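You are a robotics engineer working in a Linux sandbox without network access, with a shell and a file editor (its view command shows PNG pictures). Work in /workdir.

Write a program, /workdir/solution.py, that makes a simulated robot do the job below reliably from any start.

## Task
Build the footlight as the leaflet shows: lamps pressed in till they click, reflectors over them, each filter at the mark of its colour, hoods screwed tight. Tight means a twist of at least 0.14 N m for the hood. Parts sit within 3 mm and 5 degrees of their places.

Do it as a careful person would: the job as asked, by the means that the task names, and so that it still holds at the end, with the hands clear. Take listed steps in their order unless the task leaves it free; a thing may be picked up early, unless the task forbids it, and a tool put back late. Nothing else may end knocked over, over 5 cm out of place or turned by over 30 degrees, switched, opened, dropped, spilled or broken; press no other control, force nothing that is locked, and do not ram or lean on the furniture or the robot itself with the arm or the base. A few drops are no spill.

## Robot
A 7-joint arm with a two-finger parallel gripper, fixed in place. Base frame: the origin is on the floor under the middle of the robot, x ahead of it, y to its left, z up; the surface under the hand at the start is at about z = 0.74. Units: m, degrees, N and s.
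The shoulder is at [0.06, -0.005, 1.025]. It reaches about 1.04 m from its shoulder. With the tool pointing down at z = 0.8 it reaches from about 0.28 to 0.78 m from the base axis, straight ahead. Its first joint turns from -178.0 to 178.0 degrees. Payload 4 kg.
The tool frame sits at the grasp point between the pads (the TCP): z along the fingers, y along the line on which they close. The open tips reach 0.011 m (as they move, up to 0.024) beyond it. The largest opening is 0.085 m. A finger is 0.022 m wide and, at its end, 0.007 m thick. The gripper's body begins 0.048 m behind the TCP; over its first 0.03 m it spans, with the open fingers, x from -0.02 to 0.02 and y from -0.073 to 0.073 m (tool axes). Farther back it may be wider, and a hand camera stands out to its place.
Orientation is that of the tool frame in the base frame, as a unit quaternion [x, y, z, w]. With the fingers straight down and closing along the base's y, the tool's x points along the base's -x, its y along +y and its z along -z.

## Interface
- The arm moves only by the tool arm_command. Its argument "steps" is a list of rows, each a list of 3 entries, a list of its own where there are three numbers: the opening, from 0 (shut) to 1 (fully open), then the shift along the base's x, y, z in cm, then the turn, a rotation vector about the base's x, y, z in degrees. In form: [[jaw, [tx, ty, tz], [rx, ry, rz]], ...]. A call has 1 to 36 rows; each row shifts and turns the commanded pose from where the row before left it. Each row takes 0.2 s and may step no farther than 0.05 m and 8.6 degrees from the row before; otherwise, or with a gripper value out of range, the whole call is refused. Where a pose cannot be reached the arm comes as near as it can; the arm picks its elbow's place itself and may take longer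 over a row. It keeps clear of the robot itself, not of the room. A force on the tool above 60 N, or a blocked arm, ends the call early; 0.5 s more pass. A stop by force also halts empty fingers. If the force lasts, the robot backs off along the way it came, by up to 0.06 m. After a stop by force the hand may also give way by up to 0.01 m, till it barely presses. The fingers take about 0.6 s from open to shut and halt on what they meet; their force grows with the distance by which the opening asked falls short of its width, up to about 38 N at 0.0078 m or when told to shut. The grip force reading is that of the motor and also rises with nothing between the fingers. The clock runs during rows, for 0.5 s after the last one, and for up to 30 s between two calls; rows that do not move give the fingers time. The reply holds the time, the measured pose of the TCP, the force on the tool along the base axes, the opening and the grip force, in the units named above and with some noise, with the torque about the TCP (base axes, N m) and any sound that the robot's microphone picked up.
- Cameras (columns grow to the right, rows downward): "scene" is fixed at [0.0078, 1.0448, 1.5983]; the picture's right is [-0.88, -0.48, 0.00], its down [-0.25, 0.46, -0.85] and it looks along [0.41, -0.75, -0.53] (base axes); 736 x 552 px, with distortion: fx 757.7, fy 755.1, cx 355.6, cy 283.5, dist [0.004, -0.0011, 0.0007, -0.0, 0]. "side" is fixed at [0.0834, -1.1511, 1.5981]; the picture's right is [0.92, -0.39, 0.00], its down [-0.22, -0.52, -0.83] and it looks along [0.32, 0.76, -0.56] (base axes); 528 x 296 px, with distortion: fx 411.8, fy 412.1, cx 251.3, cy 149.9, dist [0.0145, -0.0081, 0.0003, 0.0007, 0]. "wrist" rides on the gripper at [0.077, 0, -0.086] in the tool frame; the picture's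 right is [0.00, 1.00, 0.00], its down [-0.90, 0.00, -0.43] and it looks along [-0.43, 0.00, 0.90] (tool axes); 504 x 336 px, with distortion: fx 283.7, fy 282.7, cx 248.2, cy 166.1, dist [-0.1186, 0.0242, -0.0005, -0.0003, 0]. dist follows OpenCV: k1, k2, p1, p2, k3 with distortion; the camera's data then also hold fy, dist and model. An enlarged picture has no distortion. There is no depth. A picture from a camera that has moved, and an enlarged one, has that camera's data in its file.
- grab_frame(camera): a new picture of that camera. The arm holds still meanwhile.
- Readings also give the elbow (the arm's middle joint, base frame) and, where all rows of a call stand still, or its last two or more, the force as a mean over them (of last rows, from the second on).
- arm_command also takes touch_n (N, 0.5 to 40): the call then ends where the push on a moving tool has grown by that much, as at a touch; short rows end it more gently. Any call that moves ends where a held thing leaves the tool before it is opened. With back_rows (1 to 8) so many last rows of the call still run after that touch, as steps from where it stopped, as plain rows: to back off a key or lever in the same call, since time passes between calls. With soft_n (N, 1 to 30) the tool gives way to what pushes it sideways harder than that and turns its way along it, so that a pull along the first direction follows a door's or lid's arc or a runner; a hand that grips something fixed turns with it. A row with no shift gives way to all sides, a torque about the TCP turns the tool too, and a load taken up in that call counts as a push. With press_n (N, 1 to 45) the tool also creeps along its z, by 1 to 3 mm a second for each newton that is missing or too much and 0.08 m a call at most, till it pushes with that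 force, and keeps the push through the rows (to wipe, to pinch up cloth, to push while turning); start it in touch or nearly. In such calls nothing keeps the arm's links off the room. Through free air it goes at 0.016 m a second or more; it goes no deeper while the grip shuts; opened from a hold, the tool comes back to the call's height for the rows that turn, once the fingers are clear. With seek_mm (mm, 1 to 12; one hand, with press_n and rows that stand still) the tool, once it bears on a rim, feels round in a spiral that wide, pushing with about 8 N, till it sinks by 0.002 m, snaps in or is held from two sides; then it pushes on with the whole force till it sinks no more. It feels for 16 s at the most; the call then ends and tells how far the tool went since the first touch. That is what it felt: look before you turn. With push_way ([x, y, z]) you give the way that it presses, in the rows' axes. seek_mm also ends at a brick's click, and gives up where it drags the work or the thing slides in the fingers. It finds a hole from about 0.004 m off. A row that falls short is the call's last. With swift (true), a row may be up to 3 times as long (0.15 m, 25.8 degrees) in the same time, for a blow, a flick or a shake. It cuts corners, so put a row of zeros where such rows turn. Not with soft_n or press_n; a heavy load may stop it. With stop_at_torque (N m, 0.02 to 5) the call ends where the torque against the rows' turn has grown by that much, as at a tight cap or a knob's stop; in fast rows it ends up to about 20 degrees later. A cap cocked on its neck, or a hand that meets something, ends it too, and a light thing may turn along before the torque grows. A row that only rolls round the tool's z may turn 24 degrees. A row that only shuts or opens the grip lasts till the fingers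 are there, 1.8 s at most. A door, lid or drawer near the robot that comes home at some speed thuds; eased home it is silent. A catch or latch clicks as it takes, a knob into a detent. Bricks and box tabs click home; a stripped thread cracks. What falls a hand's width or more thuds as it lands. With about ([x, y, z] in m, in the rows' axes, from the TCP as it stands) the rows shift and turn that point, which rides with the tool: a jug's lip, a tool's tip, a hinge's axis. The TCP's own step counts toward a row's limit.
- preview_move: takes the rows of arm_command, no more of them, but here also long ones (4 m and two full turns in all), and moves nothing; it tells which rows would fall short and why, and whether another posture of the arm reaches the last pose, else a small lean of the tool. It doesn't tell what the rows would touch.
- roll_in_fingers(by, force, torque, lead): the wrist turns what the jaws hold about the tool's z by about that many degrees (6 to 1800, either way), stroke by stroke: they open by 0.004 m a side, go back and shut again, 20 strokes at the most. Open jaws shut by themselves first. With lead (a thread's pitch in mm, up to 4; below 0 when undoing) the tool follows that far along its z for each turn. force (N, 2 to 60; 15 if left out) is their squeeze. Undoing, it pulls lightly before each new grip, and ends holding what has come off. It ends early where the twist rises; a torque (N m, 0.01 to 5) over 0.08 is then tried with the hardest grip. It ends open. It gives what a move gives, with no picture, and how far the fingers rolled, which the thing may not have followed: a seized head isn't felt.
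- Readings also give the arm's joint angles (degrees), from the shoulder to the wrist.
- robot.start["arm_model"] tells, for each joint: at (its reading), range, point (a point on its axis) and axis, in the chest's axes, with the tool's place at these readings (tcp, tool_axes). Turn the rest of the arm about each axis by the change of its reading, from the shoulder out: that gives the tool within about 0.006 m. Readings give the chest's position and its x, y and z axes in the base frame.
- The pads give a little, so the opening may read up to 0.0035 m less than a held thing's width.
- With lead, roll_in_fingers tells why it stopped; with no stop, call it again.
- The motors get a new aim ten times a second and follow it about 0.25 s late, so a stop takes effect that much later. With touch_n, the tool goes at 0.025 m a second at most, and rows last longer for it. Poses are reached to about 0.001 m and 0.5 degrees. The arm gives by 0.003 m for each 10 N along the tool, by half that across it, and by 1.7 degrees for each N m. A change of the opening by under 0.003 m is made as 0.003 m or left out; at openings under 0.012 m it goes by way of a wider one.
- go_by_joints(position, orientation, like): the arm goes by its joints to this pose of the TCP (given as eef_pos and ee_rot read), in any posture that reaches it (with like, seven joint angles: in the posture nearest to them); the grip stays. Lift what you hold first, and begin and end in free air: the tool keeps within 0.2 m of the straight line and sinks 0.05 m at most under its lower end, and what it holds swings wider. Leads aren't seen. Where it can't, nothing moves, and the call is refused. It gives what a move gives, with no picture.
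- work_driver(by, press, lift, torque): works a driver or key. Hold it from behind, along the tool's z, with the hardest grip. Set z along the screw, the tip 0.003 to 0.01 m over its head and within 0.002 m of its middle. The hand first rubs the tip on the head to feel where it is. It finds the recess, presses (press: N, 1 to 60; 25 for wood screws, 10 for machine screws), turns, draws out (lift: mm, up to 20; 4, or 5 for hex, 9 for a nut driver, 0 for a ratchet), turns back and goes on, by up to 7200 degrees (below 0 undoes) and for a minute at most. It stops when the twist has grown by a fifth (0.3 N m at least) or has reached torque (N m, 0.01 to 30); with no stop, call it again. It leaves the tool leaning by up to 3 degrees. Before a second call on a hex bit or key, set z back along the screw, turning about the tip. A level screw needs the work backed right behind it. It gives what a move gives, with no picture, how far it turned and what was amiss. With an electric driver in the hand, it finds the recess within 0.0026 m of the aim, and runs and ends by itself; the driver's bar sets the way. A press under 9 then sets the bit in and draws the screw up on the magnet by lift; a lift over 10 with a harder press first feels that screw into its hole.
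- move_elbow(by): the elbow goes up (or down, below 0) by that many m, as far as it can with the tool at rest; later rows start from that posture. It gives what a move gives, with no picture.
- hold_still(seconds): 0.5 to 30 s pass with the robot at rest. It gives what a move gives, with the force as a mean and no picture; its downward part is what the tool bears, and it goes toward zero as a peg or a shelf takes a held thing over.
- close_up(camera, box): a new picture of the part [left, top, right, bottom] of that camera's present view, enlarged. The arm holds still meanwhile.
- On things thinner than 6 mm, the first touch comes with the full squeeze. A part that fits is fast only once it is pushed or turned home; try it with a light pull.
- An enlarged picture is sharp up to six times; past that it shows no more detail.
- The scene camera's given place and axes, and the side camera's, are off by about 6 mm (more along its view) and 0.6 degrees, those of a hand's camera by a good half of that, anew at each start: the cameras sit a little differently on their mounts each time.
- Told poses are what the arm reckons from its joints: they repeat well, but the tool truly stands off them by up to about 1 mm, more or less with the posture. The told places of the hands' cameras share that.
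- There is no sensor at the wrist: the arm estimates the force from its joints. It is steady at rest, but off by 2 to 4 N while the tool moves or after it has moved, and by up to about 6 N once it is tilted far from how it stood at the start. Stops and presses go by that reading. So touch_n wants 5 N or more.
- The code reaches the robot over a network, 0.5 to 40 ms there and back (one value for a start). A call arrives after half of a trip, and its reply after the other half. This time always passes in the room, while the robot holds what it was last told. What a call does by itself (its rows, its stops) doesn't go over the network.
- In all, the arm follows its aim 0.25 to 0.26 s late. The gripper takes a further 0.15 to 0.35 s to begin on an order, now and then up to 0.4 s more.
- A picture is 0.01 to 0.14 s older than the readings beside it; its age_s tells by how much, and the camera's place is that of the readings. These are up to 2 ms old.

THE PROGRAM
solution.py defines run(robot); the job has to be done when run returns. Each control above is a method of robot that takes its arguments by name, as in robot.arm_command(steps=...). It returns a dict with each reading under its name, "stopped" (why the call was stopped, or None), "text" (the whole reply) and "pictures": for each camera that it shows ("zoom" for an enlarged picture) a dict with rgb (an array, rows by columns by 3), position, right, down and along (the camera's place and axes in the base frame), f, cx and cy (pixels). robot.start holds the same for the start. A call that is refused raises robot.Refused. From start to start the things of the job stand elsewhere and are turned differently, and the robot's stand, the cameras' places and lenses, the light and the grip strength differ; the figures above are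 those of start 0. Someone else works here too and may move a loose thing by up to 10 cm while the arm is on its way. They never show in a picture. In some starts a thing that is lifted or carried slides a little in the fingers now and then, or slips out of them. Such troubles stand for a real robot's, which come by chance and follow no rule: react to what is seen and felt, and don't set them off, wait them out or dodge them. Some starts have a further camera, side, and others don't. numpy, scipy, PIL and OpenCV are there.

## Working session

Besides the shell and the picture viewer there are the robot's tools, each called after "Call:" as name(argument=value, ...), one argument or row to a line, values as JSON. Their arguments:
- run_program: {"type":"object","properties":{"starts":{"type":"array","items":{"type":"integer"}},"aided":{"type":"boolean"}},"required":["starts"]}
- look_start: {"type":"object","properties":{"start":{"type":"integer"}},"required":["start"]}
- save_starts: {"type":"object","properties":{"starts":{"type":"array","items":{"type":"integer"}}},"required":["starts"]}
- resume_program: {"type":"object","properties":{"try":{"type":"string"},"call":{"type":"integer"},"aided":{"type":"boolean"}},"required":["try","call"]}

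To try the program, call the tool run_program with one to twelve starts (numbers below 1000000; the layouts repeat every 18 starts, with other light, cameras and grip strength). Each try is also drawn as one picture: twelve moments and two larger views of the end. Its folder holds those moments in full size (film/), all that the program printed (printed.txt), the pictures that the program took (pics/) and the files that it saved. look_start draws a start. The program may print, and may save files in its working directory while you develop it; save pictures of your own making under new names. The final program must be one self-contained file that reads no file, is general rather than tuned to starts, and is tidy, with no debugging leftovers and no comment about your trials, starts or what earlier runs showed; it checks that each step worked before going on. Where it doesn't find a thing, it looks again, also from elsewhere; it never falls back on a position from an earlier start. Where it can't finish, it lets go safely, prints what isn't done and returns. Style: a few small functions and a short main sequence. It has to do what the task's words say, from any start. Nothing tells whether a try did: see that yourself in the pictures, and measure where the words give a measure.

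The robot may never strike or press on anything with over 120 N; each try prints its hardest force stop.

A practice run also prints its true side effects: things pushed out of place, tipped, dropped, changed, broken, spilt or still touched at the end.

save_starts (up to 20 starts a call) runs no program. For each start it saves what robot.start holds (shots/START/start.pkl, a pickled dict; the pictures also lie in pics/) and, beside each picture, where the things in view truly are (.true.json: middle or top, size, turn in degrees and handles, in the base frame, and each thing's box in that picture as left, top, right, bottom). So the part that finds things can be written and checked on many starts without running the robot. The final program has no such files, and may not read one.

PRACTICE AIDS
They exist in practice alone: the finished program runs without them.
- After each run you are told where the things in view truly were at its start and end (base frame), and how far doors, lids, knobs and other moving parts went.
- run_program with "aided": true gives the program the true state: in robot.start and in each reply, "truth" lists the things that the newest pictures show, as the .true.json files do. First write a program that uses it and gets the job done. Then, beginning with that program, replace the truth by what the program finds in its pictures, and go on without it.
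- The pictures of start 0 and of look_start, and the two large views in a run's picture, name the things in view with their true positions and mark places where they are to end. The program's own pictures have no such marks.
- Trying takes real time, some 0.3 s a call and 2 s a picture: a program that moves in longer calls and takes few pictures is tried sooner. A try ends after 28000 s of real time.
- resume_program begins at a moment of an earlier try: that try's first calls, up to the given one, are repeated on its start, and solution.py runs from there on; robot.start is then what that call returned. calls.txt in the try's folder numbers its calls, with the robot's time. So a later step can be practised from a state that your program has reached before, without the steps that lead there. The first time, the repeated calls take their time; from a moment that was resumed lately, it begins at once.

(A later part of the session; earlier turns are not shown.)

```bash
cd /workdir && cat build.sh && wc -l src/v2/* && cat src/v2/a_base.py src/v2/b_vision.py
```

```text
#!/bin/sh
# ./build.sh dev [drop probability] -> with logging ; ./build.sh -> final
cd /workdir; if [ "$1" = dev ]; then cat src/v2/[a-z]_*.py | sed "s/^INJECT = .*/INJECT = ${2:-0}/" > solution.py; else cat src/v2/[a-y]_*.py > solution.py; fi; python3 -m py_compile solution.py && rm -rf __pycache__
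  112 src/v2/a_base.py
  128 src/v2/b_vision.py
  160 src/v2/c_map.py
  192 src/v2/d_arm.py
  478 src/v2/e_job.py
   83 src/v2/z_dev.py
 1153 total
"""Builds the footlight: lamps, reflectors, filters and hoods, in the leaflet's order.

All seeing is done with the wrist camera. A pose of the hand is [x, y, z, yaw, tilt]:
the camera's side faces along yaw, and the fingers swing towards yaw by tilt.
"""
import functools
import itertools
import warnings
from dataclasses import dataclass, field, replace

import cv2
import numpy as np
from scipy import ndimage
from scipy.linalg import null_space
from scipy.optimize import least_squares, minimize
from scipy.spatial.distance import cdist
from scipy.spatial.transform import Rotation

MM = 0.001
X, Y, UP = np.eye(3)
TABLE = 0.74
DECK = TABLE + 38.5 * MM
BOSS = TABLE + 46.5 * MM
PITCH = 85 * MM

# Every part is round: its (radius, height) in mm, from the foot upwards.
PROFILE = {
    "socket": [(23, -1.2), (21.8, 0), (8.9, 0), (8.9, 9.2), (8.2, 10), (5.7, 10)],
    "lamp": [(3.6, 0), (4.5, 1), (4.5, 8), (8, 8), (8, 25), (6.2, 28), (3, 30)],
    "reflector": [(9.2, 0), (21.8, 0), (21.8, 38.6), (21.3, 39.2), (19.3, 39.2)],
    "filter": [(18.5, 0), (18.5, 5), (21.7, 5), (21.7, 13), (16.1, 13), (16.1, 14.5), (12.2, 14.5),
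               (12.2, 16), (8.1, 16), (8.1, 17.4), (4.1, 17.4), (4.1, 18.8)],
    "hood": [(23.8, 0), (27.3, 0), (27.7, 58), (25.5, 60.2), (17.8, 60.2)],
}


class Mishap(Exception):
    """A step did not go as it should."""


@dataclass(eq=False)
class Part:
    kind: str
    foot: np.ndarray
    axis: np.ndarray = field(default_factory=UP.copy)
    colour: str = ""
    score: float = 0.0

    @property
    def radius(self):
        return max(PROFILE[self.kind])[0] * MM

    @property
    def length(self):
        return PROFILE[self.kind][-1][1] * MM

    @property
    def middle(self):
        return self.foot + self.axis * self.length / 2

    @property
    def standing(self):
        """On either end."""
        return abs(self.axis[2]) > 0.93

    @property
    def bottom(self):
        return self.points(6)[:, 2].min()

    def moved(self, shift, turn=np.eye(3)):
        return replace(self, foot=turn @ self.foot + shift, axis=turn @ self.axis)

    def resting(self, spot, axis):
        """The part over a spot and down on its height, pointing along an axis."""
        part = replace(self, foot=spot - axis * self.length / 2, axis=axis)
        return part.moved((spot[2] - part.bottom) * UP)

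    def points(self, spacing):
        """Points all over the part, so many mm apart."""
        corners = np.array([(0, 0), *PROFILE[self.kind], (0, self.length / MM)])
        r, h = np.vstack([np.linspace(a, b, int(np.linalg.norm(b - a) / spacing) + 2)
                          for a, b in zip(corners, corners[1:])]).T
        angles = np.linspace(0, 2 * np.pi, int(2 * np.pi * r.max() / spacing) + 9)
        ring = np.column_stack([np.cos(angles), np.sin(angles)]) @ null_space([self.axis]).T
        return self.foot + MM * (r[:, None, None] * ring + h[:, None, None] * self.axis).reshape(-1, 3)


def unit(vector):
    return vector / np.linalg.norm(vector)


def heading(degrees):
    return np.array([np.cos(np.radians(degrees)), np.sin(np.radians(degrees)), 0.0])


def bearing(vector):
    return np.degrees(np.arctan2(vector[..., 1], vector[..., 0]))


def wrapped(degrees):
    return (degrees + 180) % 360 - 180


def apart(a, b):
    """Distance as seen from above."""
    return np.linalg.norm((a[..., :2] - b[..., :2]), axis=-1)


def attitude(yaw, tilt):
    return Rotation.from_euler("ZYX", np.stack(np.broadcast_arrays(yaw, -tilt, 180), -1), degrees=True).as_matrix()


# ---------------------------------------------------------------- measuring one part

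def camera_frame(picture, mount):
    """The camera's true place and axes; mount is its shift and turn from the told ones."""
    told = np.column_stack([picture["right"], picture["down"], picture["along"]])
    return picture["position"] + told @ mount[:3], told @ Rotation.from_rotvec(mount[3:]).as_matrix()


class View:
    """An undistorted picture of the wrist camera."""

    def __init__(self, picture, mount):
        self.picture = picture
        self.eye, self.axes = camera_frame(picture, mount)
        self.log = np.log(picture["rgb"].astype(np.float32) + 20)
        self.slopes = {}

    def project(self, points):
        seen = (points - self.eye) @ self.axes
        flat = seen[..., :2] / np.maximum(seen[..., 2:], MM)
        return (flat * self.picture["f"] + [self.picture["cx"], self.picture["cy"]]).astype(np.float32)

    def edges(self, points, tangents, blur):
        """How steeply the colour changes across and along an outline."""
        if blur not in self.slopes:
            self.slopes[blur] = np.gradient(cv2.GaussianBlur(self.log, (0, 0), blur) * blur, axis=(1, 0))
        at = self.project(points)
        way = self.project(points + 0.3 * MM * tangents) - at
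        way /= np.linalg.norm(way, axis=-1, keepdims=True) + 1e-9
        right, down = (cv2.remap(slope, at, None, cv2.INTER_LINEAR) for slope in self.slopes[blur])
        return (np.linalg.norm(right * way[..., 1:] - down * way[..., :1], axis=-1),
                np.linalg.norm(right * way[..., :1] + down * way[..., 1:], axis=-1))

    def agreement(self, points, tangents, blur):
        """Near 1 where the picture has edges all along an outline, near 0 where it has none."""
        across, along = self.edges(points, tangents, blur)
        return np.mean((across ** 2 - along ** 2) / (across ** 2 + along ** 2 + 0.02 ** 2), axis=-1)


def outline(part, eye, spacing=1.2):
    """Points on the part's edges and flanks that show from the eye, and their tangents."""
    profile = np.array(PROFILE[part.kind], float)
    sight = (eye - part.foot) / MM
    front = unit(sight - (sight @ part.axis) * part.axis + 1e-6)
    frame = np.array([front, np.cross(part.axis, front), part.axis])
    sight = frame @ sight
    samples = []
    for r, h in profile:
        angles = np.linspace(0, 2 * np.pi, int(2 * np.pi * r / spacing), endpoint=False)
        samples += [(r * c, r * s, h, -s, c, 0) for c, s in zip(np.cos(angles), np.sin(angles))]
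    for (r0, h0), (r1, h1) in zip(profile, profile[1:]):
        graze = (r0 + (r1 - r0) * (sight[2] - h0) / (h1 - h0)) / sight[0] if h1 > h0 else 1
        for side in (-1, 1) if abs(graze) < 1 else ():
            out = np.array([graze, side * np.sqrt(1 - graze ** 2), 0])
            a, b = r0 * out + h0 * UP, r1 * out + h1 * UP
            samples += [(*p, *unit(b - a)) for p in np.linspace(a, b, int((h1 - h0) / spacing) + 2)[1:-1]]
    points, tangents = np.hsplit(np.array(samples), 2)
    rays = (sight - points) / np.linalg.norm(sight - points, axis=1, keepdims=True)
    ahead = points + np.geomspace(0.5, 50, 14)[:, None, None] * rays
    solid = np.interp(ahead[..., 2], profile[:, 1] + np.arange(len(profile)) * 1e-6, profile[:, 0], 0, 0)
    shown = (np.hypot(ahead[..., 0], ahead[..., 1]) > solid - 0.1).all(axis=0)
    return part.foot + points[shown] @ frame * MM, tangents[shown] @ frame


def match(views, part, blur, offsets=np.zeros((1, 3))):
    """How well the part's outline shows in the views, for each of some offsets."""
    outlines = [(view, *outline(part, view.eye, spacing=min(1.2 * blur, 3))) for view in views]
    return np.mean([view.agreement(points + offsets[:, None], tangents, blur) for view, points, tangents in outlines], 0)


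def refine(views, part, shifts, pivots, blur):
    """Shift and turn the part a little, in the given ways, till its outline lies on edges."""
    outlines = [(view, *outline(part, view.eye)) for view in views]

    def motion(x):
        turn = Rotation.from_rotvec(0.08 * x[len(shifts):] @ np.reshape(pivots, (-1, 3))).as_matrix()
        return part.middle - turn @ part.middle + x[:len(shifts)] @ np.array(shifts) * MM, turn

    def cost(x):
        shift, turn = motion(x)
        return -sum(np.sqrt(view.edges(points[None] @ turn.T + shift, tangents @ turn.T, blur)[0]).mean()
                    for view, points, tangents in outlines)

    simplex = np.eye(len(shifts) + len(pivots) + 1)[:, 1:] * 0.3 * blur
    best = minimize(cost, simplex[0], method="Nelder-Mead", options=dict(initial_simplex=simplex, xatol=0.02))
    return part.moved(*motion(best.x))


def fit(views, guesses, shifts=(X, Y), pivots=(), reach=8 * MM, blur=3):
    """The best match to the views within reach of the guesses, with its score."""
    pixel = np.linalg.norm(guesses[0].middle - views[0].eye) / views[0].picture["f"]
    steps = np.linspace(-reach, reach, 2 * int(reach / pixel / blur) + 3)
    offsets = np.stack(np.meshgrid(steps, steps), -1).reshape(-1, 2) @ np.array(shifts[:2])
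    rough, fine = [], []
    for guess in guesses:
        scores = match(views, guess, blur, offsets)
        rough.append(replace(guess.moved(offsets[scores.argmax()]), score=scores.max()))
    for part in sorted(rough, key=lambda part: -part.score)[:blur]:
        for finer in range(blur - 1, 1, -2):
            part = refine(views, part, shifts, pivots, finer)
        part = refine(views, part, shifts, pivots, 1)
        fine.append(replace(part, score=float(match(views, part, 1)[0])))
    return max(fine, key=lambda part: part.score)


def fit_in_depth(view, part, depths, pivots=(), reach=8 * MM):
    """As fit, but the part's distance is taken from its size in one view."""
    ray = unit(part.middle - view.eye)
    sideways = unit(np.cross(view.axes[:, 1], ray))
    guesses = [part.moved(ray * depth * MM) for depth in depths]
    return fit([view], guesses, (sideways, np.cross(ray, sideways), 3 * ray), pivots, reach)


def calibrate(sightings, count):
    """The camera's mount and the sockets' places, from (socket's number, view, where it saw the foot)."""
    def misfit(x):
        mount, feet = x[:6], x[6:].reshape(-1, 2)
        errors = [mount / [3 * MM, 3 * MM, 8 * MM, 0.006, 0.006, 0.006]]
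        for number, view, foot in sightings:
            eye, axes = camera_frame(view.picture, mount)
            errors.append((eye + axes @ view.axes.T @ (foot - view.eye) - [*feet[number], BOSS]) / (0.4 * MM))
        return np.concatenate(errors)

    x = least_squares(misfit, np.zeros(6 + 2 * count), x_scale=MM).x
    x = least_squares(misfit, x, x_scale=MM, loss="soft_l1").x
    return x[:6], [np.array([*foot, BOSS]) for foot in x[6:].reshape(-1, 2)]
```

```bash
cd /workdir && cat src/v2/c_map.py src/v2/d_arm.py
```

```text
# ---------------------------------------------------------------- mapping the table

CELL = 2 * MM
GRID = np.stack(np.meshgrid(np.arange(0.15, 1.05, CELL), np.arange(-0.9, 0.8, CELL), TABLE, indexing="ij"), -1)[:, :, 0]
FINGER_SHADOW = MM * np.array([(x, side * y, z) for x in (-13, 13) for side in (-1, 1)
                               for y, z in [(14, 27), (38, -20), (75, -55)]])
# Colours as multiples of the table's own colour.
COLOURS = {"red": (1.1, 0.36, 0.37), "green": (0.37, 0.9, 0.6), "blue": (0.34, 0.6, 1.3), "yellow": (1.3, 1.15, 0.42)}
TINTS = {**COLOURS, "table": (0.95, 0.95, 0.95), "pale": (1.1, 1.2, 1.42), "grey": (0.52, 0.56, 0.66),
         "black": (0.22, 0.24, 0.26)}
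WOOD = (1.1, 0.88, 0.7)


def tint(colours, tints=TINTS):
    """The names of the nearest tints; hue counts for more than brightness."""
    misses = colours[..., None, :] - np.log(list(tints.values()), dtype=np.float32)
    misses -= 0.75 * misses.mean(-1, keepdims=True)
    names = np.array(list(tints))[(misses ** 2).sum(-1).argmin(-1)]
    return np.where(np.isnan(colours[..., 0]), "unseen", names)


def cell_of(points):
    return tuple(np.clip((points[..., k] - GRID[0, 0, k]) / CELL + 0.5, 0, GRID.shape[k] - 1).astype(int) for k in (0, 1))


def summits(image, least):
    """The cells where the image peaks above a value, the highest first."""
    cells = np.argwhere((image > least) & (image == ndimage.maximum_filter(image, 11)))
    return sorted(map(tuple, cells), key=lambda cell: -image[cell])


def main_patch(mask):
    """The convex hull of the mask's large patches."""
    patches, count = ndimage.label(ndimage.binary_opening(mask, iterations=2))
    sizes = np.bincount(patches.ravel())
    hull = np.zeros(mask.shape)
    if count:
        cells = np.argwhere((patches > 0).T & (sizes > sizes[1:].max() / 8)[patches.T])
        cv2.fillConvexPoly(hull, cv2.convexHull(cells.astype(np.int32)), 1)
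    return hull > 0


class Survey:
    """The table from above. A thing's top is sharp where the views are laid together at its height."""

    def __init__(self, pictures, mount):
        self.views = [View(picture, mount) for picture in pictures]
        for view in self.views:
            fingers = view.project(view.picture["tcp"] + FINGER_SHADOW @ view.picture["tool"].T)
            cv2.fillConvexPoly(view.log, cv2.convexHull(fingers.astype(np.int32)), [np.nan] * 3)
        self.white = np.float32(0)
        central = (abs(GRID[..., 0] - 0.55) < 0.2) & (abs(GRID[..., 1] + 0.1) < 0.4)
        self.white = np.nanmedian(self.fused(0)[central], axis=0)
        self.ground = tint(self.fused(0.005), {**TINTS, "wood": WOOD})
        self.table = ndimage.binary_erosion(main_patch(self.ground == "table"), iterations=7)

    def layers(self, height):
        return np.array([cv2.remap(view.log, view.project(GRID + height * UP), None, cv2.INTER_LINEAR,
                                   borderValue=[np.nan] * 3) - self.white for view in self.views])

    def fused(self, height):
        """The median of the views that show each cell."""
        layers = np.sort(self.layers(height), axis=0)
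        last = np.maximum(np.isfinite(layers).sum(0, keepdims=True) - 1, 0)
        return (np.take_along_axis(layers, last // 2, 0) + np.take_along_axis(layers, (last + 1) // 2, 0))[0] / 2

    def rings(self, height, radii, within):
        """Yields the places of circles at a height, with the tints inside them."""
        ways = []
        for layer in self.layers(height):
            dx, dy = np.gradient(cv2.GaussianBlur(layer, (5, 5), 0.8), axis=(0, 1))
            ways.append(((dx + 1j * dy) ** 2).sum(-1) / ((dx ** 2 + dy ** 2).sum(-1) + 0.03 ** 2))
        ways = np.nan_to_num(np.nanmean(ways, axis=0))
        dx, dy = np.mgrid[-16:17, -16:17] * CELL / MM
        weights = sum(np.exp(-0.35 * (np.hypot(dx, dy) - radius) ** 2) for radius in radii)
        kernel = weights / weights.sum() * np.exp(2j * np.arctan2(dy, dx))
        scores = cv2.filter2D(ways.real, -1, kernel.real) + cv2.filter2D(ways.imag, -1, kernel.imag)
        colours = self.fused(height)
        for cell in summits(scores * within, 0.55):
            yield GRID[cell], str(tint(np.nanmedian(colours[apart(GRID, GRID[cell]) < 15 * MM], axis=0)))

    def sockets(self):
        """The housing's four sockets, each with the colour of its mark; none unless all are found."""
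        found = [at for at, _ in self.rings(BOSS - TABLE, [22], self.table)]
        marks = tint(self.fused(DECK - TABLE))
        for first, last in itertools.permutations(found, 2):
            row = np.linspace(first, last, 4)
            if abs(apart(first, last) - 3 * PITCH) < 15 * MM and cdist(row, found).min(1).max() < 8 * MM:
                colours = [str(marks[cell_of(at + 42 * MM * unit(np.cross(UP, last - first)))]) for at in row]
                if set(colours) == set(COLOURS):
                    return [Part("socket", at + (BOSS - TABLE) * UP, colour=name) for at, name in zip(row, colours)]
        return []

    def upright_parts(self, within):
        """The hoods, filters and reflectors that stand on the table."""
        parts = []
        for kind, height, radii, insides in [("hood", 0.06, [17.8, 27], ["black"]), ("filter", 0.012, [21.7], COLOURS),
                                             ("reflector", 0.039, [19, 22], ["grey"])]:
            for at, inside in self.rings(height, radii, within):
                if inside in insides and all(apart(at, part.foot) > 0.04 for part in parts):
                    parts.append(Part(kind, at, colour=inside if kind == "filter" else ""))
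        return parts

    def lamps(self, height, within):
        """The places of small bright spots at a height."""
        bright = np.fmax(self.fused(height)[..., 2], 0)
        spots = cv2.GaussianBlur(bright, (0, 0), 2) - cv2.GaussianBlur(bright, (0, 0), 7)
        return [GRID[cell] + 8 * MM * UP for cell in summits(spots * within, 0.21)]

    def blots(self, within):
        """The places of whatever else differs from the table, the plainest first."""
        colours = np.nan_to_num(self.fused(0.02))
        usual = cv2.medianBlur(np.uint8(np.clip(128 + 100 * colours, 0, 255)), 91) / 100 - 1.28
        odd = np.minimum(abs(colours - usual).max(-1), 0.4) * within
        return [GRID[cell] for cell in summits(cv2.GaussianBlur(odd, (0, 0), 6), 0.16)]


class Bench:
    """What is on the table: loose parts, blots that may be fallen parts, bare places and fixed things."""

    def __init__(self, survey, sockets):
        centre, along = (sockets[0].foot + sockets[-1].foot) / 2, unit(sockets[-1].foot - sockets[0].foot)
        housing = (abs((GRID - centre) @ along) < 0.18) & (abs((GRID - centre) @ np.cross(UP, along)) < 0.055)
        room = survey.table & ~housing
        leaflet = main_patch((survey.ground == "pale") & room)
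        rack = main_patch((survey.ground == "wood") & room)
        room &= ~leaflet
        self.parts = survey.upright_parts(room)
        for part in self.parts:
            room &= apart(GRID, part.foot) > part.radius + 4 * MM
        self.blots = survey.blots(ndimage.binary_erosion(room & ~rack, iterations=5))
        self.parts += [Part("lamp", at) for at in survey.lamps(0.033, room & rack)]
        self.parts += [Part("lamp", at - 15 * MM * X, X) for at in survey.lamps(0.01, room & ~rack)]
        self.bare = ndimage.distance_transform_edt(room & (survey.ground == "table")) * CELL
        self.inland = ndimage.distance_transform_edt(survey.table) * CELL
        slope = np.minimum(0.02 + 3 * CELL * np.cumsum(leaflet, axis=0), 0.28)
        self.fixed = np.select([leaflet, housing, rack], [TABLE + slope, DECK, TABLE + 0.016]).astype(np.float32)


class Relief:
    """How high things stand on the table, widened by several margins (mm)."""

    def __init__(self, heights, parts):
        heights = heights.copy()
        for part in parts:
            points = part.points(1.6)
            np.maximum.at(heights, cell_of(points), points[:, 2].astype(np.float32))
        self.widened = {margin: cv2.dilate(heights, cv2.getStructuringElement(cv2.MORPH_ELLIPSE, (margin + 1,) * 2))
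                        for margin in (2, 4, 6, 10, 14)}

    def under(self, points, margin=14):
        return self.widened[margin][cell_of(points)]

    def room(self, points):
        """The margin by which the points clear everything; the lowest ones need it only sideways."""
        rise = (points[:, 2] - points[:, 2].min()) / 4
        return max((margin for margin in self.widened
                    if (points[:, 2] - np.minimum(rise, margin * MM) > self.under(points, margin)).all()), default=0)


# ---------------------------------------------------------------- the arm

CAMERA = np.array([0.077, 0, -0.086])
CRUISE = TABLE + 0.18
STILL = [[0, 0, 0], [0, 0, 0]]


def tip_reach(gap):
    """How far the finger tips stand out beyond the TCP."""
    return np.interp(gap / MM, [16, 44, 56, 70, 85], [24, 21.5, 19, 15.7, 11]) * MM


@functools.cache
def hand_points(gap):
    """Points on the fingers, the gripper and the camera, in the tool frame."""
    pad, tip = gap / 2 / MM, tip_reach(gap) / MM
    boxes = [((-11, 11), (pad, pad + 8), (tip - 18, tip)), ((-11, 11), (pad, pad + 18), (tip - 37, tip - 20)),
             ((-15, 15), (pad, pad + 31), (tip - 62, tip - 44)), ((-20, 20), (0, 73), (-78, -48)),
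             ((-58, 38), (0, 38), (-120, -70)), ((64, 90), (0, 15), (-111, -85)), ((-45, 72), (0, 46), (-200, -125))]
    points = np.array([point for box in boxes for point in
                       itertools.product(*(np.linspace(low, high, int((high - low) / 14) + 2) for low, high in box))])
    return np.vstack([points, points * [1, -1, 1]]) * MM


def placed(points, poses):
    """Points of the tool frame in the base frame, for one pose or several."""
    return poses[..., None, :3] + points @ attitude(poses[..., 3], poses[..., 4]).swapaxes(-1, -2)


def raised(pose, by):
    return pose + [0, 0, by, 0, 0]


def polar(pose):
    """A pose as radius, azimuth, height, yaw from the radius, and tilt."""
    return np.array([np.hypot(*pose[:2]), bearing(pose), pose[2], wrapped(pose[3] - bearing(pose)), pose[4]])


def route(start, goal):
    """Poses from over the start to over the goal, round the base and inside the leaflet's distance."""
    ends = np.maximum([polar(start), polar(goal)], [0, -360, CRUISE, -360, -360])
    near = np.minimum(ends, [0.66, 360, 2, 360, 360])
    middle = near.mean(0) * [1, 1, 1, 1, max(0, 1 - abs(near[1, 3] - near[0, 3]) / 90)]
    corners = [ends[0], *np.linspace(near[0], middle, 3), *np.linspace(middle, near[1], 3)[1:], ends[1]]
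    return [np.array([*heading(azimuth)[:2] * r, z, azimuth + yaw, tilt]) for r, azimuth, z, yaw, tilt in corners]


def track(start, via, goal, straighten):
    """Poses a row apart, by way of a place; the hand may straighten meanwhile."""
    corners = np.array([start[:2], via[:2], goal[:2]])
    gone = np.cumsum([0, *apart(corners[1:], corners[:-1]) + 1e-6])
    first, last = polar(start), polar(goal)
    share = np.linspace(0, 1, int(max(gone[-1] / 0.024, *abs(last - first)[3:] / 7)) + 2)
    places = np.column_stack([np.interp(share * gone[-1], gone, column) for column in corners.T])
    height, yaw, tilt = (first[2:] + np.outer(share, last[2:] - first[2:])).T
    return np.column_stack([places, height, bearing(places) + yaw, tilt * (1 - straighten * np.sin(np.pi * share))])


def viewing(point, yaw, tilt, distance):
    """The pose from which the camera sees the point just past the finger tips."""
    return np.array([*point - attitude(yaw, tilt) @ (CAMERA + distance * np.array([-0.28, 0, 0.96])), yaw, tilt])


class Arm:
    def __init__(self, robot):
        self.robot, self.reading = robot, robot.start
        self.camera = robot.start["pictures"]["wrist"]
        self.shoulder = np.add(robot.start["chest position"], robot.start["arm_model"]["point"][1])
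        self.mount = np.zeros(6)
        self.opening = robot.start["finger_gap"]
        self.aim, self.aim_turn = self.tcp, Rotation.from_matrix(self.tool)
        self.sounds = ""

    @property
    def tcp(self):
        return np.array(self.reading["eef_pos"], float)

    @property
    def tool(self):
        return Rotation.from_quat(self.reading["ee_rot"]).as_matrix()

    @property
    def pose(self):
        yaw = bearing(self.tool[:, 1]) + 90
        return np.array([*self.tcp, yaw, np.degrees(np.arcsin(self.tool[2, 0]))])

    @property
    def gap(self):
        return self.reading["finger_gap"]

    def stretch(self, poses):
        """How far the wrist is from the shoulder."""
        return np.linalg.norm(placed(-0.31 * UP[None], poses)[..., 0, :] - self.shoulder, axis=-1)

    def note(self, reading):
        """Keep a reply. Rows count from the commanded pose, so that is reckoned along and checked here."""
        self.reading = reading
        self.sounds += str(reading.get("heard", ""))
        miss, twist = self.tcp - self.aim, (Rotation.from_matrix(self.tool) * self.aim_turn.inv()).as_rotvec()
        share = 1 if np.linalg.norm(miss) > 1.5 * MM or np.linalg.norm(twist) > 0.02 else 0.3
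        self.aim, self.aim_turn = self.aim + share * miss, Rotation.from_rotvec(share * twist) * self.aim_turn
        return reading

    def rows(self, poses, stride):
        """Rows that lead from the commanded pose through the poses."""
        rows, at, tool = [], self.aim, self.aim_turn.as_matrix()
        for pose in poses:
            turn = Rotation.from_matrix(attitude(*pose[3:]) @ tool.T).as_rotvec(degrees=True)
            count = int(max(np.linalg.norm(pose[:3] - at), np.linalg.norm(turn) / 200) / stride) + 1
            rows += [[((pose[:3] - at) * 100 / count).tolist(), (turn / count).tolist()]] * count
            at, tool = pose[:3], attitude(*pose[3:])
        return rows

    def command(self, rows, **options):
        for shift, turn in rows:
            self.aim = self.aim + np.array(shift) / 100
            self.aim_turn = Rotation.from_rotvec(turn, degrees=True) * self.aim_turn
        return self.note(self.robot.arm_command(steps=[[min(self.opening / 0.085, 1), *row] for row in rows], **options))

    def can_follow(self, poses):
        rows = self.rows([*poses[:-1][::len(poses) // 24 + 1], poses[-1]], stride=0.5)
        return "would fall short" not in self.robot.preview_move(steps=[[1, *row] for row in rows])

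    def move(self, *poses):
        """Go through free air."""
        for legs in (poses, poses[-1:], poses[-1:]):
            rows = self.rows(legs, stride=0.04)
            for first in range(0, len(rows), 36):
                if self.command(rows[first:first + 36])["stopped"]:
                    raise Mishap(self.reading["stopped"])
            if np.linalg.norm(self.tcp - poses[-1][:3]) < 1.5 * MM:
                return
        if np.linalg.norm(self.tcp - poses[-1][:3]) > 5 * MM:
            raise Mishap("the arm fell short")

    def rise(self):
        if self.tcp[2] < CRUISE - 0.01:
            self.move(raised(self.pose, CRUISE - self.tcp[2]))

    def travel(self, pose):
        """Go up, across, and down to the pose."""
        if apart(pose, self.tcp) < 0.01 and max(abs(polar(pose) - polar(self.pose))[3:]) < 10:
            return self.move(pose)
        self.rise()
        self.move(*route(self.pose, pose))
        if self.tcp[2] > pose[2] + 2 * MM:
            self.move(pose)

    def lower(self, pose):
        """Go gently till the pose or a touch; returns the height that is left."""
        self.command(self.rows([pose], stride=5 * MM), touch_n=6)
        return self.tcp[2] - pose[2]

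    def press(self, force, shifts, **options):
        """Push down, a little towards the base since the loaded arm gives outwards."""
        way = unit(-UP - 0.15 * heading(bearing(self.tcp)))
        rows = [[(100 * shift).tolist(), [0, 0, 0]] for shift in shifts]
        return self.command(rows, press_n=force, push_way=way.tolist(), **options)

    def roll(self, degrees):
        return self.note(self.robot.roll_in_fingers(by=degrees, force=15, torque=0.3, lead=2.5))

    def grip(self, opening):
        self.opening = opening
        self.command([STILL])

    def unwind(self):
        """Take up a plain posture over the table, with the camera facing outwards."""
        azimuth = bearing(self.tcp)
        self.note(self.robot.go_by_joints(position=(heading(azimuth) * 0.42 + (TABLE + 0.34) * UP).tolist(),
                                          orientation=Rotation.from_matrix(attitude(azimuth, 0)).as_quat().tolist(),
                                          like=[azimuth, 10, 0, 95, 0, 75, 0]))

    def picture(self, box):
        picture = self.robot.close_up(camera="wrist", box=[int(edge) for edge in box])["pictures"]["zoom"]
        return {**picture, "tcp": self.tcp, "tool": self.tool}

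    def overview(self):
        return self.picture([0, 0, *self.camera["rgb"].shape[1::-1]])

    def look(self, part, margin=12 * MM):
        """An enlarged view of the part."""
        eye = self.tcp + self.tool @ CAMERA
        along = self.tool @ [-0.43, 0, 0.9]
        axes = np.column_stack([self.tool[:, 1], np.cross(along, self.tool[:, 1]), along])
        seen = (part.middle - eye) @ axes - self.mount[:3]
        centre = seen[:2] / seen[2] * self.camera["f"] + [self.camera["cx"], self.camera["cy"]]
        half = np.array([1.5, 1]) * (max(part.radius, part.length / 2) + margin) / seen[2] * self.camera["f"]
        size = self.camera["rgb"].shape[1::-1]
        return View(self.picture([*np.maximum(centre - half, 0), *np.minimum(centre + half, size)]), self.mount)
```

```bash
cd /workdir && cat -n src/v2/e_job.py | sed -n 1,260p
```

```text
     1	# ---------------------------------------------------------------- grips
     2	
     3	# Heights in mm: of the finger tips over a standing part's lower end, and of the pads along a lying part.
     4	TIPS = {"lamp": 12, "reflector": 10, "filter": 3, "hood": 28}
     5	PADS = {"lamp": 19, "reflector": 25.5, "filter": 18.5, "hood": 43.5}
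     6	SLACK = 10 * MM
     7	YAWS = range(-135, 136, 15)
     8	TILTS = (-15, 0, 15, 30, 45)
     9	
    10	
    11	def in_hand(part, pose):
    12	    """The part in the tool frame, once the fingers have shut on it."""
    13	    held = part.moved(-pose[:3]).moved(0, attitude(*pose[3:]).T)
    14	    axis = unit(held.axis * (Y if abs(held.axis[1]) > 0.7 else 1 - Y))
    15	    return replace(held, foot=held.middle * (1 - Y) - axis * held.length / 2, axis=axis)
    16	
    17	
    18	def endwise(held):
    19	    return abs(held.axis[1]) > 0.7
    20	
    21	
    22	def width(held):
    23	    return held.length if endwise(held) else 2 * held.radius
    24	
    25	
    26	def upright_tilt(held):
    27	    """The hand's tilt at which the held part stands upright."""
    28	    return 90 if endwise(held) else np.degrees(np.arctan2(held.axis[0], -held.axis[2]))
    29	
    30	
    31	def regrips(held):
    32	    """How often the part has to be put down before the hand can set it upright."""
    33	    return (abs(upright_tilt(held)) + 38) // 90
    34	
    35	
    36	def grasp(part, yaw, tilt):
    37	    """The pose in which the fingers, shut on the part, end at the right height."""
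    38	    turn, held = attitude(yaw, tilt), in_hand(part, np.array([0, 0, 0, yaw, tilt]))
    39	    corner = 11 * MM * abs(turn[2]).sum()
    40	    if part.standing:
    41	        pads = part.middle + part.axis / part.axis[2] * (TIPS[part.kind] * MM + corner - part.length / 2)
    42	    else:
    43	        pads = part.middle + (part.radius - 8 * MM) * UP if endwise(held) else part.foot + part.axis * PADS[part.kind] * MM
    44	        pads[2] = max(pads[2], part.bottom + 1.5 * MM + corner)
    45	    return np.array([*pads - turn[:, 2] * (tip_reach(width(held)) - 11 * MM), yaw, tilt])
    46	
    47	
    48	def grasps(part):
    49	    yaws = bearing(part.foot) + np.array(YAWS) if part.standing else bearing(part.axis) + np.arange(0, 360, 90)
    50	    return [grasp(part, yaw, tilt) for yaw in yaws for tilt in TILTS]
    51	
    52	
    53	def setting(held, foot, yaw):
    54	    """The pose in which the held part stands upright on a place."""
    55	    return np.array([*foot - attitude(yaw, upright_tilt(held)) @ held.foot, yaw, upright_tilt(held)])
    56	
    57	
    58	def laying(held, spot, yaw):
    59	    """The pose that leaves the held part on a spot, upright if it can be, else lying."""
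    60	    tilts = wrapped(upright_tilt(held) + np.array([0, -90, 90, 180]))
    61	    tilt = tilts[abs(tilts) < 52][-1 if held.kind == "lamp" else 0]
    62	    part = held.moved(0, attitude(yaw, tilt))
    63	    return np.array([*spot - [*part.middle[:2], part.bottom], yaw, tilt])
    64	
    65	
    66	# ---------------------------------------------------------------- the job
    67	
    68	STEPS = ["lamp", "click", "reflector", "filter", "hood", "twist"]
    69	# The height of a part's foot over the boss after each step, in mm.
    70	SEAT = {"lamp": 3.7, "click": 2.5, "reflector": 0.3, "filter": 35.2, "hood": -1, "twist": -6.7}
    71	# The least score of a part that is really there.
    72	SURE = {"socket": 0.5, "lamp": 0.35, "reflector": 0.45, "filter": 0.45, "hood": 0.45}
    73	
    74	
    75	def on_socket(socket, step):
    76	    """The part of this step, as it sits afterwards."""
    77	    kind = {"click": "lamp", "twist": "hood"}.get(step, step)
    78	    return Part(kind, socket.foot + SEAT[step] * MM * UP, colour=socket.colour if kind == "filter" else "")
    79	
    80	
    81	class Job:
    82	    def __init__(self, robot):
    83	        self.arm = Arm(robot)
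    84	        self.done = {}
    85	        self.bench = self.held = self.lost = None
    86	        self.rounds = 0
    87	
    88	    # Planning
    89	
    90	    def relief(self, but=None):
    91	        """Everything that is in the way, leaving out one socket's stack."""
    92	        if not self.bench:
    93	            return Relief(np.zeros(GRID.shape[:2], np.float32), [])
    94	        stacks = [part for socket, steps in self.done.items() if socket is not but
    95	                  for part in [socket, *(on_socket(socket, step) for step in steps)]]
    96	        return Relief(self.bench.fixed, self.bench.parts + stacks + [Part("hood", at) for at in self.bench.blots])
    97	
    98	    def effort(self, pose, opening, relief):
    99	        """How awkward a pose is for the arm and the hand; infinite where it can't be."""
   100	        least, most = np.sort(self.arm.stretch(np.array([pose, raised(pose, max(0, CRUISE - pose[2]))])))
   101	        if least < 0.24 or most > 0.72 or abs(polar(pose)[3]) > 140:
   102	            return np.inf
   103	        room = relief.room(placed(hand_points(round(opening, 3)), pose))
   104	        strain = max(0, most - 0.68) + max(0, 0.38 - least)
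   105	        return 0.4 * abs(pose[4]) + 0.05 * abs(polar(pose)[3]) + 300 * strain - 3 * room if room else np.inf
   106	
   107	    def choose(self, poses, effort):
   108	        """The least awkward of the poses that the arm reaches."""
   109	        efforts = np.array([effort(pose) for pose in poses])
   110	        for best in np.argsort(efforts)[:12]:
   111	            if efforts[best] < np.inf and self.arm.can_follow([*route(self.arm.pose, poses[best]), poses[best]]):
   112	                return poses[best]
   113	        raise Mishap("there is no room for the hand")
   114	
   115	    def grasp_effort(self, part, relief):
   116	        def effort(pose):
   117	            held = in_hand(part, pose)
   118	            return self.effort(pose, width(held) + SLACK, relief) + 50 * regrips(held) + 20 * endwise(held)
   119	        return effort
   120	
   121	    def ways(self, goal):
   122	        """Ways for the held part to over the goal, those first from which it could fall least far."""
   123	        relief, start, ways = self.relief(), self.arm.pose, []
   124	        load = self.held.points(10)
   125	        body = np.vstack([load, hand_points(round(width(self.held), 3))[::3]])
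   126	        vias = GRID[::25, ::25][self.bench.inland[::25, ::25] > 0.1]
   127	        vias = vias[apart(vias, start) + apart(vias, goal) < apart(start, goal) + 0.25]
   128	        for via, straighten in itertools.product([start, *vias], (0, 1)):
   129	            way = track(start, via, goal, straighten)
   130	            points = placed(body, way)
   131	            needed = way[:, 2] + (np.maximum(relief.under(points), TABLE) + 0.02 - points[..., 2]).max(1)
   132	            needed = ndimage.maximum_filter1d(needed, 3)
   133	            falls = needed - way[:, 2] + points[:, :len(load), 2].min(1) - TABLE
   134	            falls += 0.1 * (self.bench.fixed[cell_of(way)] > 0)
   135	            way[:, 2] = needed
   136	            if 0.24 < self.arm.stretch(way).min() and self.arm.stretch(way).max() < 0.725:
   137	                ways.append(((falls + 0.02).sum() + 0.5 * straighten, way))
   138	        return [way for _, way in sorted(ways, key=lambda entry: entry[0])]
   139	
   140	    # Looking
   141	
   142	    def look_round(self):
   143	        """Pictures of the whole table, each time from somewhat other places."""
   144	        self.rounds += 1
   145	        self.arm.rise()
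   146	        self.arm.grip(4 * MM)
   147	        self.arm.unwind()
   148	        pictures, rows = [], [(0.4, 0), (0.5, 20), (0.62, 35)]
   149	        for azimuth in np.array([-48, -20, 8, 36]) + wrapped(self.rounds * 137) / 25:
   150	            for radius, tilt in rows:
   151	                self.arm.move(np.array([*heading(azimuth)[:2] * radius, TABLE + 0.34, azimuth, tilt]))
   152	                pictures.append(self.arm.overview())
   153	            rows.reverse()
   154	        return pictures
   155	
   156	    def find_housing(self):
   157	        """Find the sockets, and measure them from two sides, which also shows how the camera sits."""
   158	        arm, pictures, sightings = self.arm, self.look_round(), []
   159	        sockets = Survey(pictures, arm.mount).sockets()
   160	        if not sockets:
   161	            raise Mishap("the housing is not to be seen")
   162	        for yaw, distance, numbers in [(0, 0.3, [1]), (-80, 0.2, [0, 1, 2, 3]), (80, 0.2, [3, 2, 1, 0])]:
   163	            for number in numbers:
   164	                socket = sockets[number]
   165	                go = arm.travel if number == numbers[0] else arm.move
   166	                go(viewing(socket.foot, bearing(socket.foot) + yaw, -8 if yaw else 0, distance))
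   167	                view = arm.look(socket)
   168	                seen = fit_in_depth(view, socket, range(-16, 17, 4), reach=12 * MM)
   169	                if seen.score < SURE["socket"]:
   170	                    raise Mishap("a socket is not clearly seen")
   171	                sightings.append((number, view, seen.foot))
   172	        arm.mount, feet = calibrate(sightings, len(sockets))
   173	        self.done = {replace(socket, foot=foot): [] for socket, foot in zip(sockets, feet)}
   174	        self.bench = Bench(Survey(pictures, arm.mount), list(self.done))
   175	        for part in self.bench.parts:
   176	            part.score = float(part.standing)
   177	
   178	    def map_again(self):
   179	        """Map the table anew; of the parts that have not stayed put it isn't known how they rest."""
   180	        known = [part for part in self.bench.parts if part.score]
   181	        self.bench = Bench(Survey(self.look_round(), self.arm.mount), list(self.done))
   182	        for number, part in enumerate(self.bench.parts):
   183	            same = [old for old in known if old.kind == part.kind and apart(old.middle, part.middle) < 6 * MM]
   184	            self.bench.parts[number] = same[0] if same else part
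   185	
   186	    def view_from(self, part, attitudes, margin):
   187	        relief = self.relief()
   188	        poses = [viewing(part.middle, yaw, tilt, 0.26) for yaw, tilt in attitudes]
   189	        self.arm.travel(self.choose(poses, lambda pose: self.effort(pose, self.arm.opening, relief)))
   190	        return self.arm.look(part, margin)
   191	
   192	    def inspect(self, part, reach):
   193	        """Find how a part rests near where it is thought to be; None if it isn't there."""
   194	        spot, azimuth = part.middle * (1 - UP), bearing(part.middle)
   195	        near = self.bench.fixed[apart(GRID, spot) < reach]
   196	        levels = [level for level, there in [(TABLE, near < DECK - MM), (DECK, near > DECK - MM)] if there.any()]
   197	        axes = [UP, -UP, *map(heading, range(0, 360, 10))]
   198	        guesses = [part.resting(spot + level * UP, axis) for level in levels for axis in axes]
   199	        if part.kind == "lamp" and levels == [TABLE]:
   200	            views = [self.view_from(guesses[0], [(azimuth, tilt) for tilt in (0, 20, 40)], reach + 0.01)]
   201	            seen = fit(views, guesses[2:], pivots=[UP], reach=reach)
   202	            if seen.score > SURE["lamp"]:
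   203	                return seen
   204	        first = [(azimuth + yaw, tilt) for yaw in (-45, -60) for tilt in (-25, 45)]
   205	        second = [(azimuth + yaw, tilt) for yaw in (45, 60) for tilt in (-25, 45)]
   206	        views = [self.view_from(guesses[0], attitudes, reach + 0.02) for attitudes in (first, second)]
   207	        seen = fit(views, guesses, (X, Y, UP), (X, Y, UP), reach, blur=5)
   208	        return seen if seen.score > SURE[part.kind] else None
   209	
   210	    def confirm(self, part, leniency):
   211	        """The part as it is seen now; it has to be about where it was."""
   212	        seen = fit([self.arm.look(part)], [part], pivots=[] if part.standing else [UP], reach=6 * MM)
   213	        if seen.score < SURE[part.kind] - leniency:
   214	            raise Mishap(f"the {part.kind} is not where it was")
   215	        return seen
   216	
   217	    def check_held(self):
   218	        """Measure how the held part sits in the fingers."""
   219	        arm = self.arm
   220	        part = self.held.moved(arm.tcp, arm.tool)
   221	        if part.kind == "lamp":
   222	            seen = fit([arm.look(part)], [part], (part.axis, arm.tool[:, 1]), reach=10 * MM)
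   223	        else:
   224	            seen = fit_in_depth(arm.look(part, 20 * MM), part, range(-4, 17, 4), [arm.tool[:, 1]], reach=12 * MM)
   225	        if seen.score < SURE[part.kind] - 0.1:
   226	            raise Mishap(f"the {part.kind} sits askew in the fingers")
   227	        self.held = seen.moved(-arm.tcp).moved(0, arm.tool.T)
   228	
   229	    def misfit(self, part):
   230	        """How far the part is seen off its place or above it; infinite if it isn't there."""
   231	        seen = fit_in_depth(self.arm.look(part), part, [-6, -3, 0, 3], pivots=[X, Y], reach=6 * MM)
   232	        if seen.score < SURE[part.kind]:
   233	            return np.inf
   234	        leaning = np.hypot(*seen.axis[:2]) * part.radius
   235	        return max(apart(seen.middle, part.middle), seen.middle[2] - part.middle[2], leaning)
   236	
   237	    # Handling
   238	
   239	    def pick(self, part):
   240	        """Shut the fingers on the part, looking again on the way down."""
   241	        arm = self.arm
   242	        pose = self.choose(grasps(part), self.grasp_effort(part, self.relief()))
   243	        gap = width(in_hand(part, pose))
   244	        tips = placed(hand_points(round(gap + SLACK, 3)), pose)[:, 2].min()
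   245	        arm.rise()
   246	        arm.grip(gap + SLACK)
   247	        arm.travel(raised(pose, part.points(6)[:, 2].max() + 0.012 - tips))
   248	        for leniency in (0, 0.15):
   249	            seen = self.confirm(part, leniency)
   250	            turn = 0 if part.standing else wrapped(bearing(seen.axis) - bearing(part.axis))
   251	            part, pose = seen, grasp(seen, pose[3] + turn, pose[4])
   252	            if apart(pose, arm.tcp) > 0.7 * MM or abs(turn) > 2:
   253	                arm.move(np.array([*pose[:2], arm.aim[2], *pose[3:]]))
   254	            if arm.tcp[2] > pose[2] + 1.5 * MM and arm.lower(pose) > 2 * MM:
   255	                raise Mishap(f"the fingers met something beside the {part.kind}")
   256	        arm.grip(0)
   257	        self.held = in_hand(part, arm.pose)
   258	        if abs(arm.gap - gap) > 3 * MM:
   259	            self.let_go()
   260	            raise Mishap(f"the {part.kind} is not well in the fingers")
```

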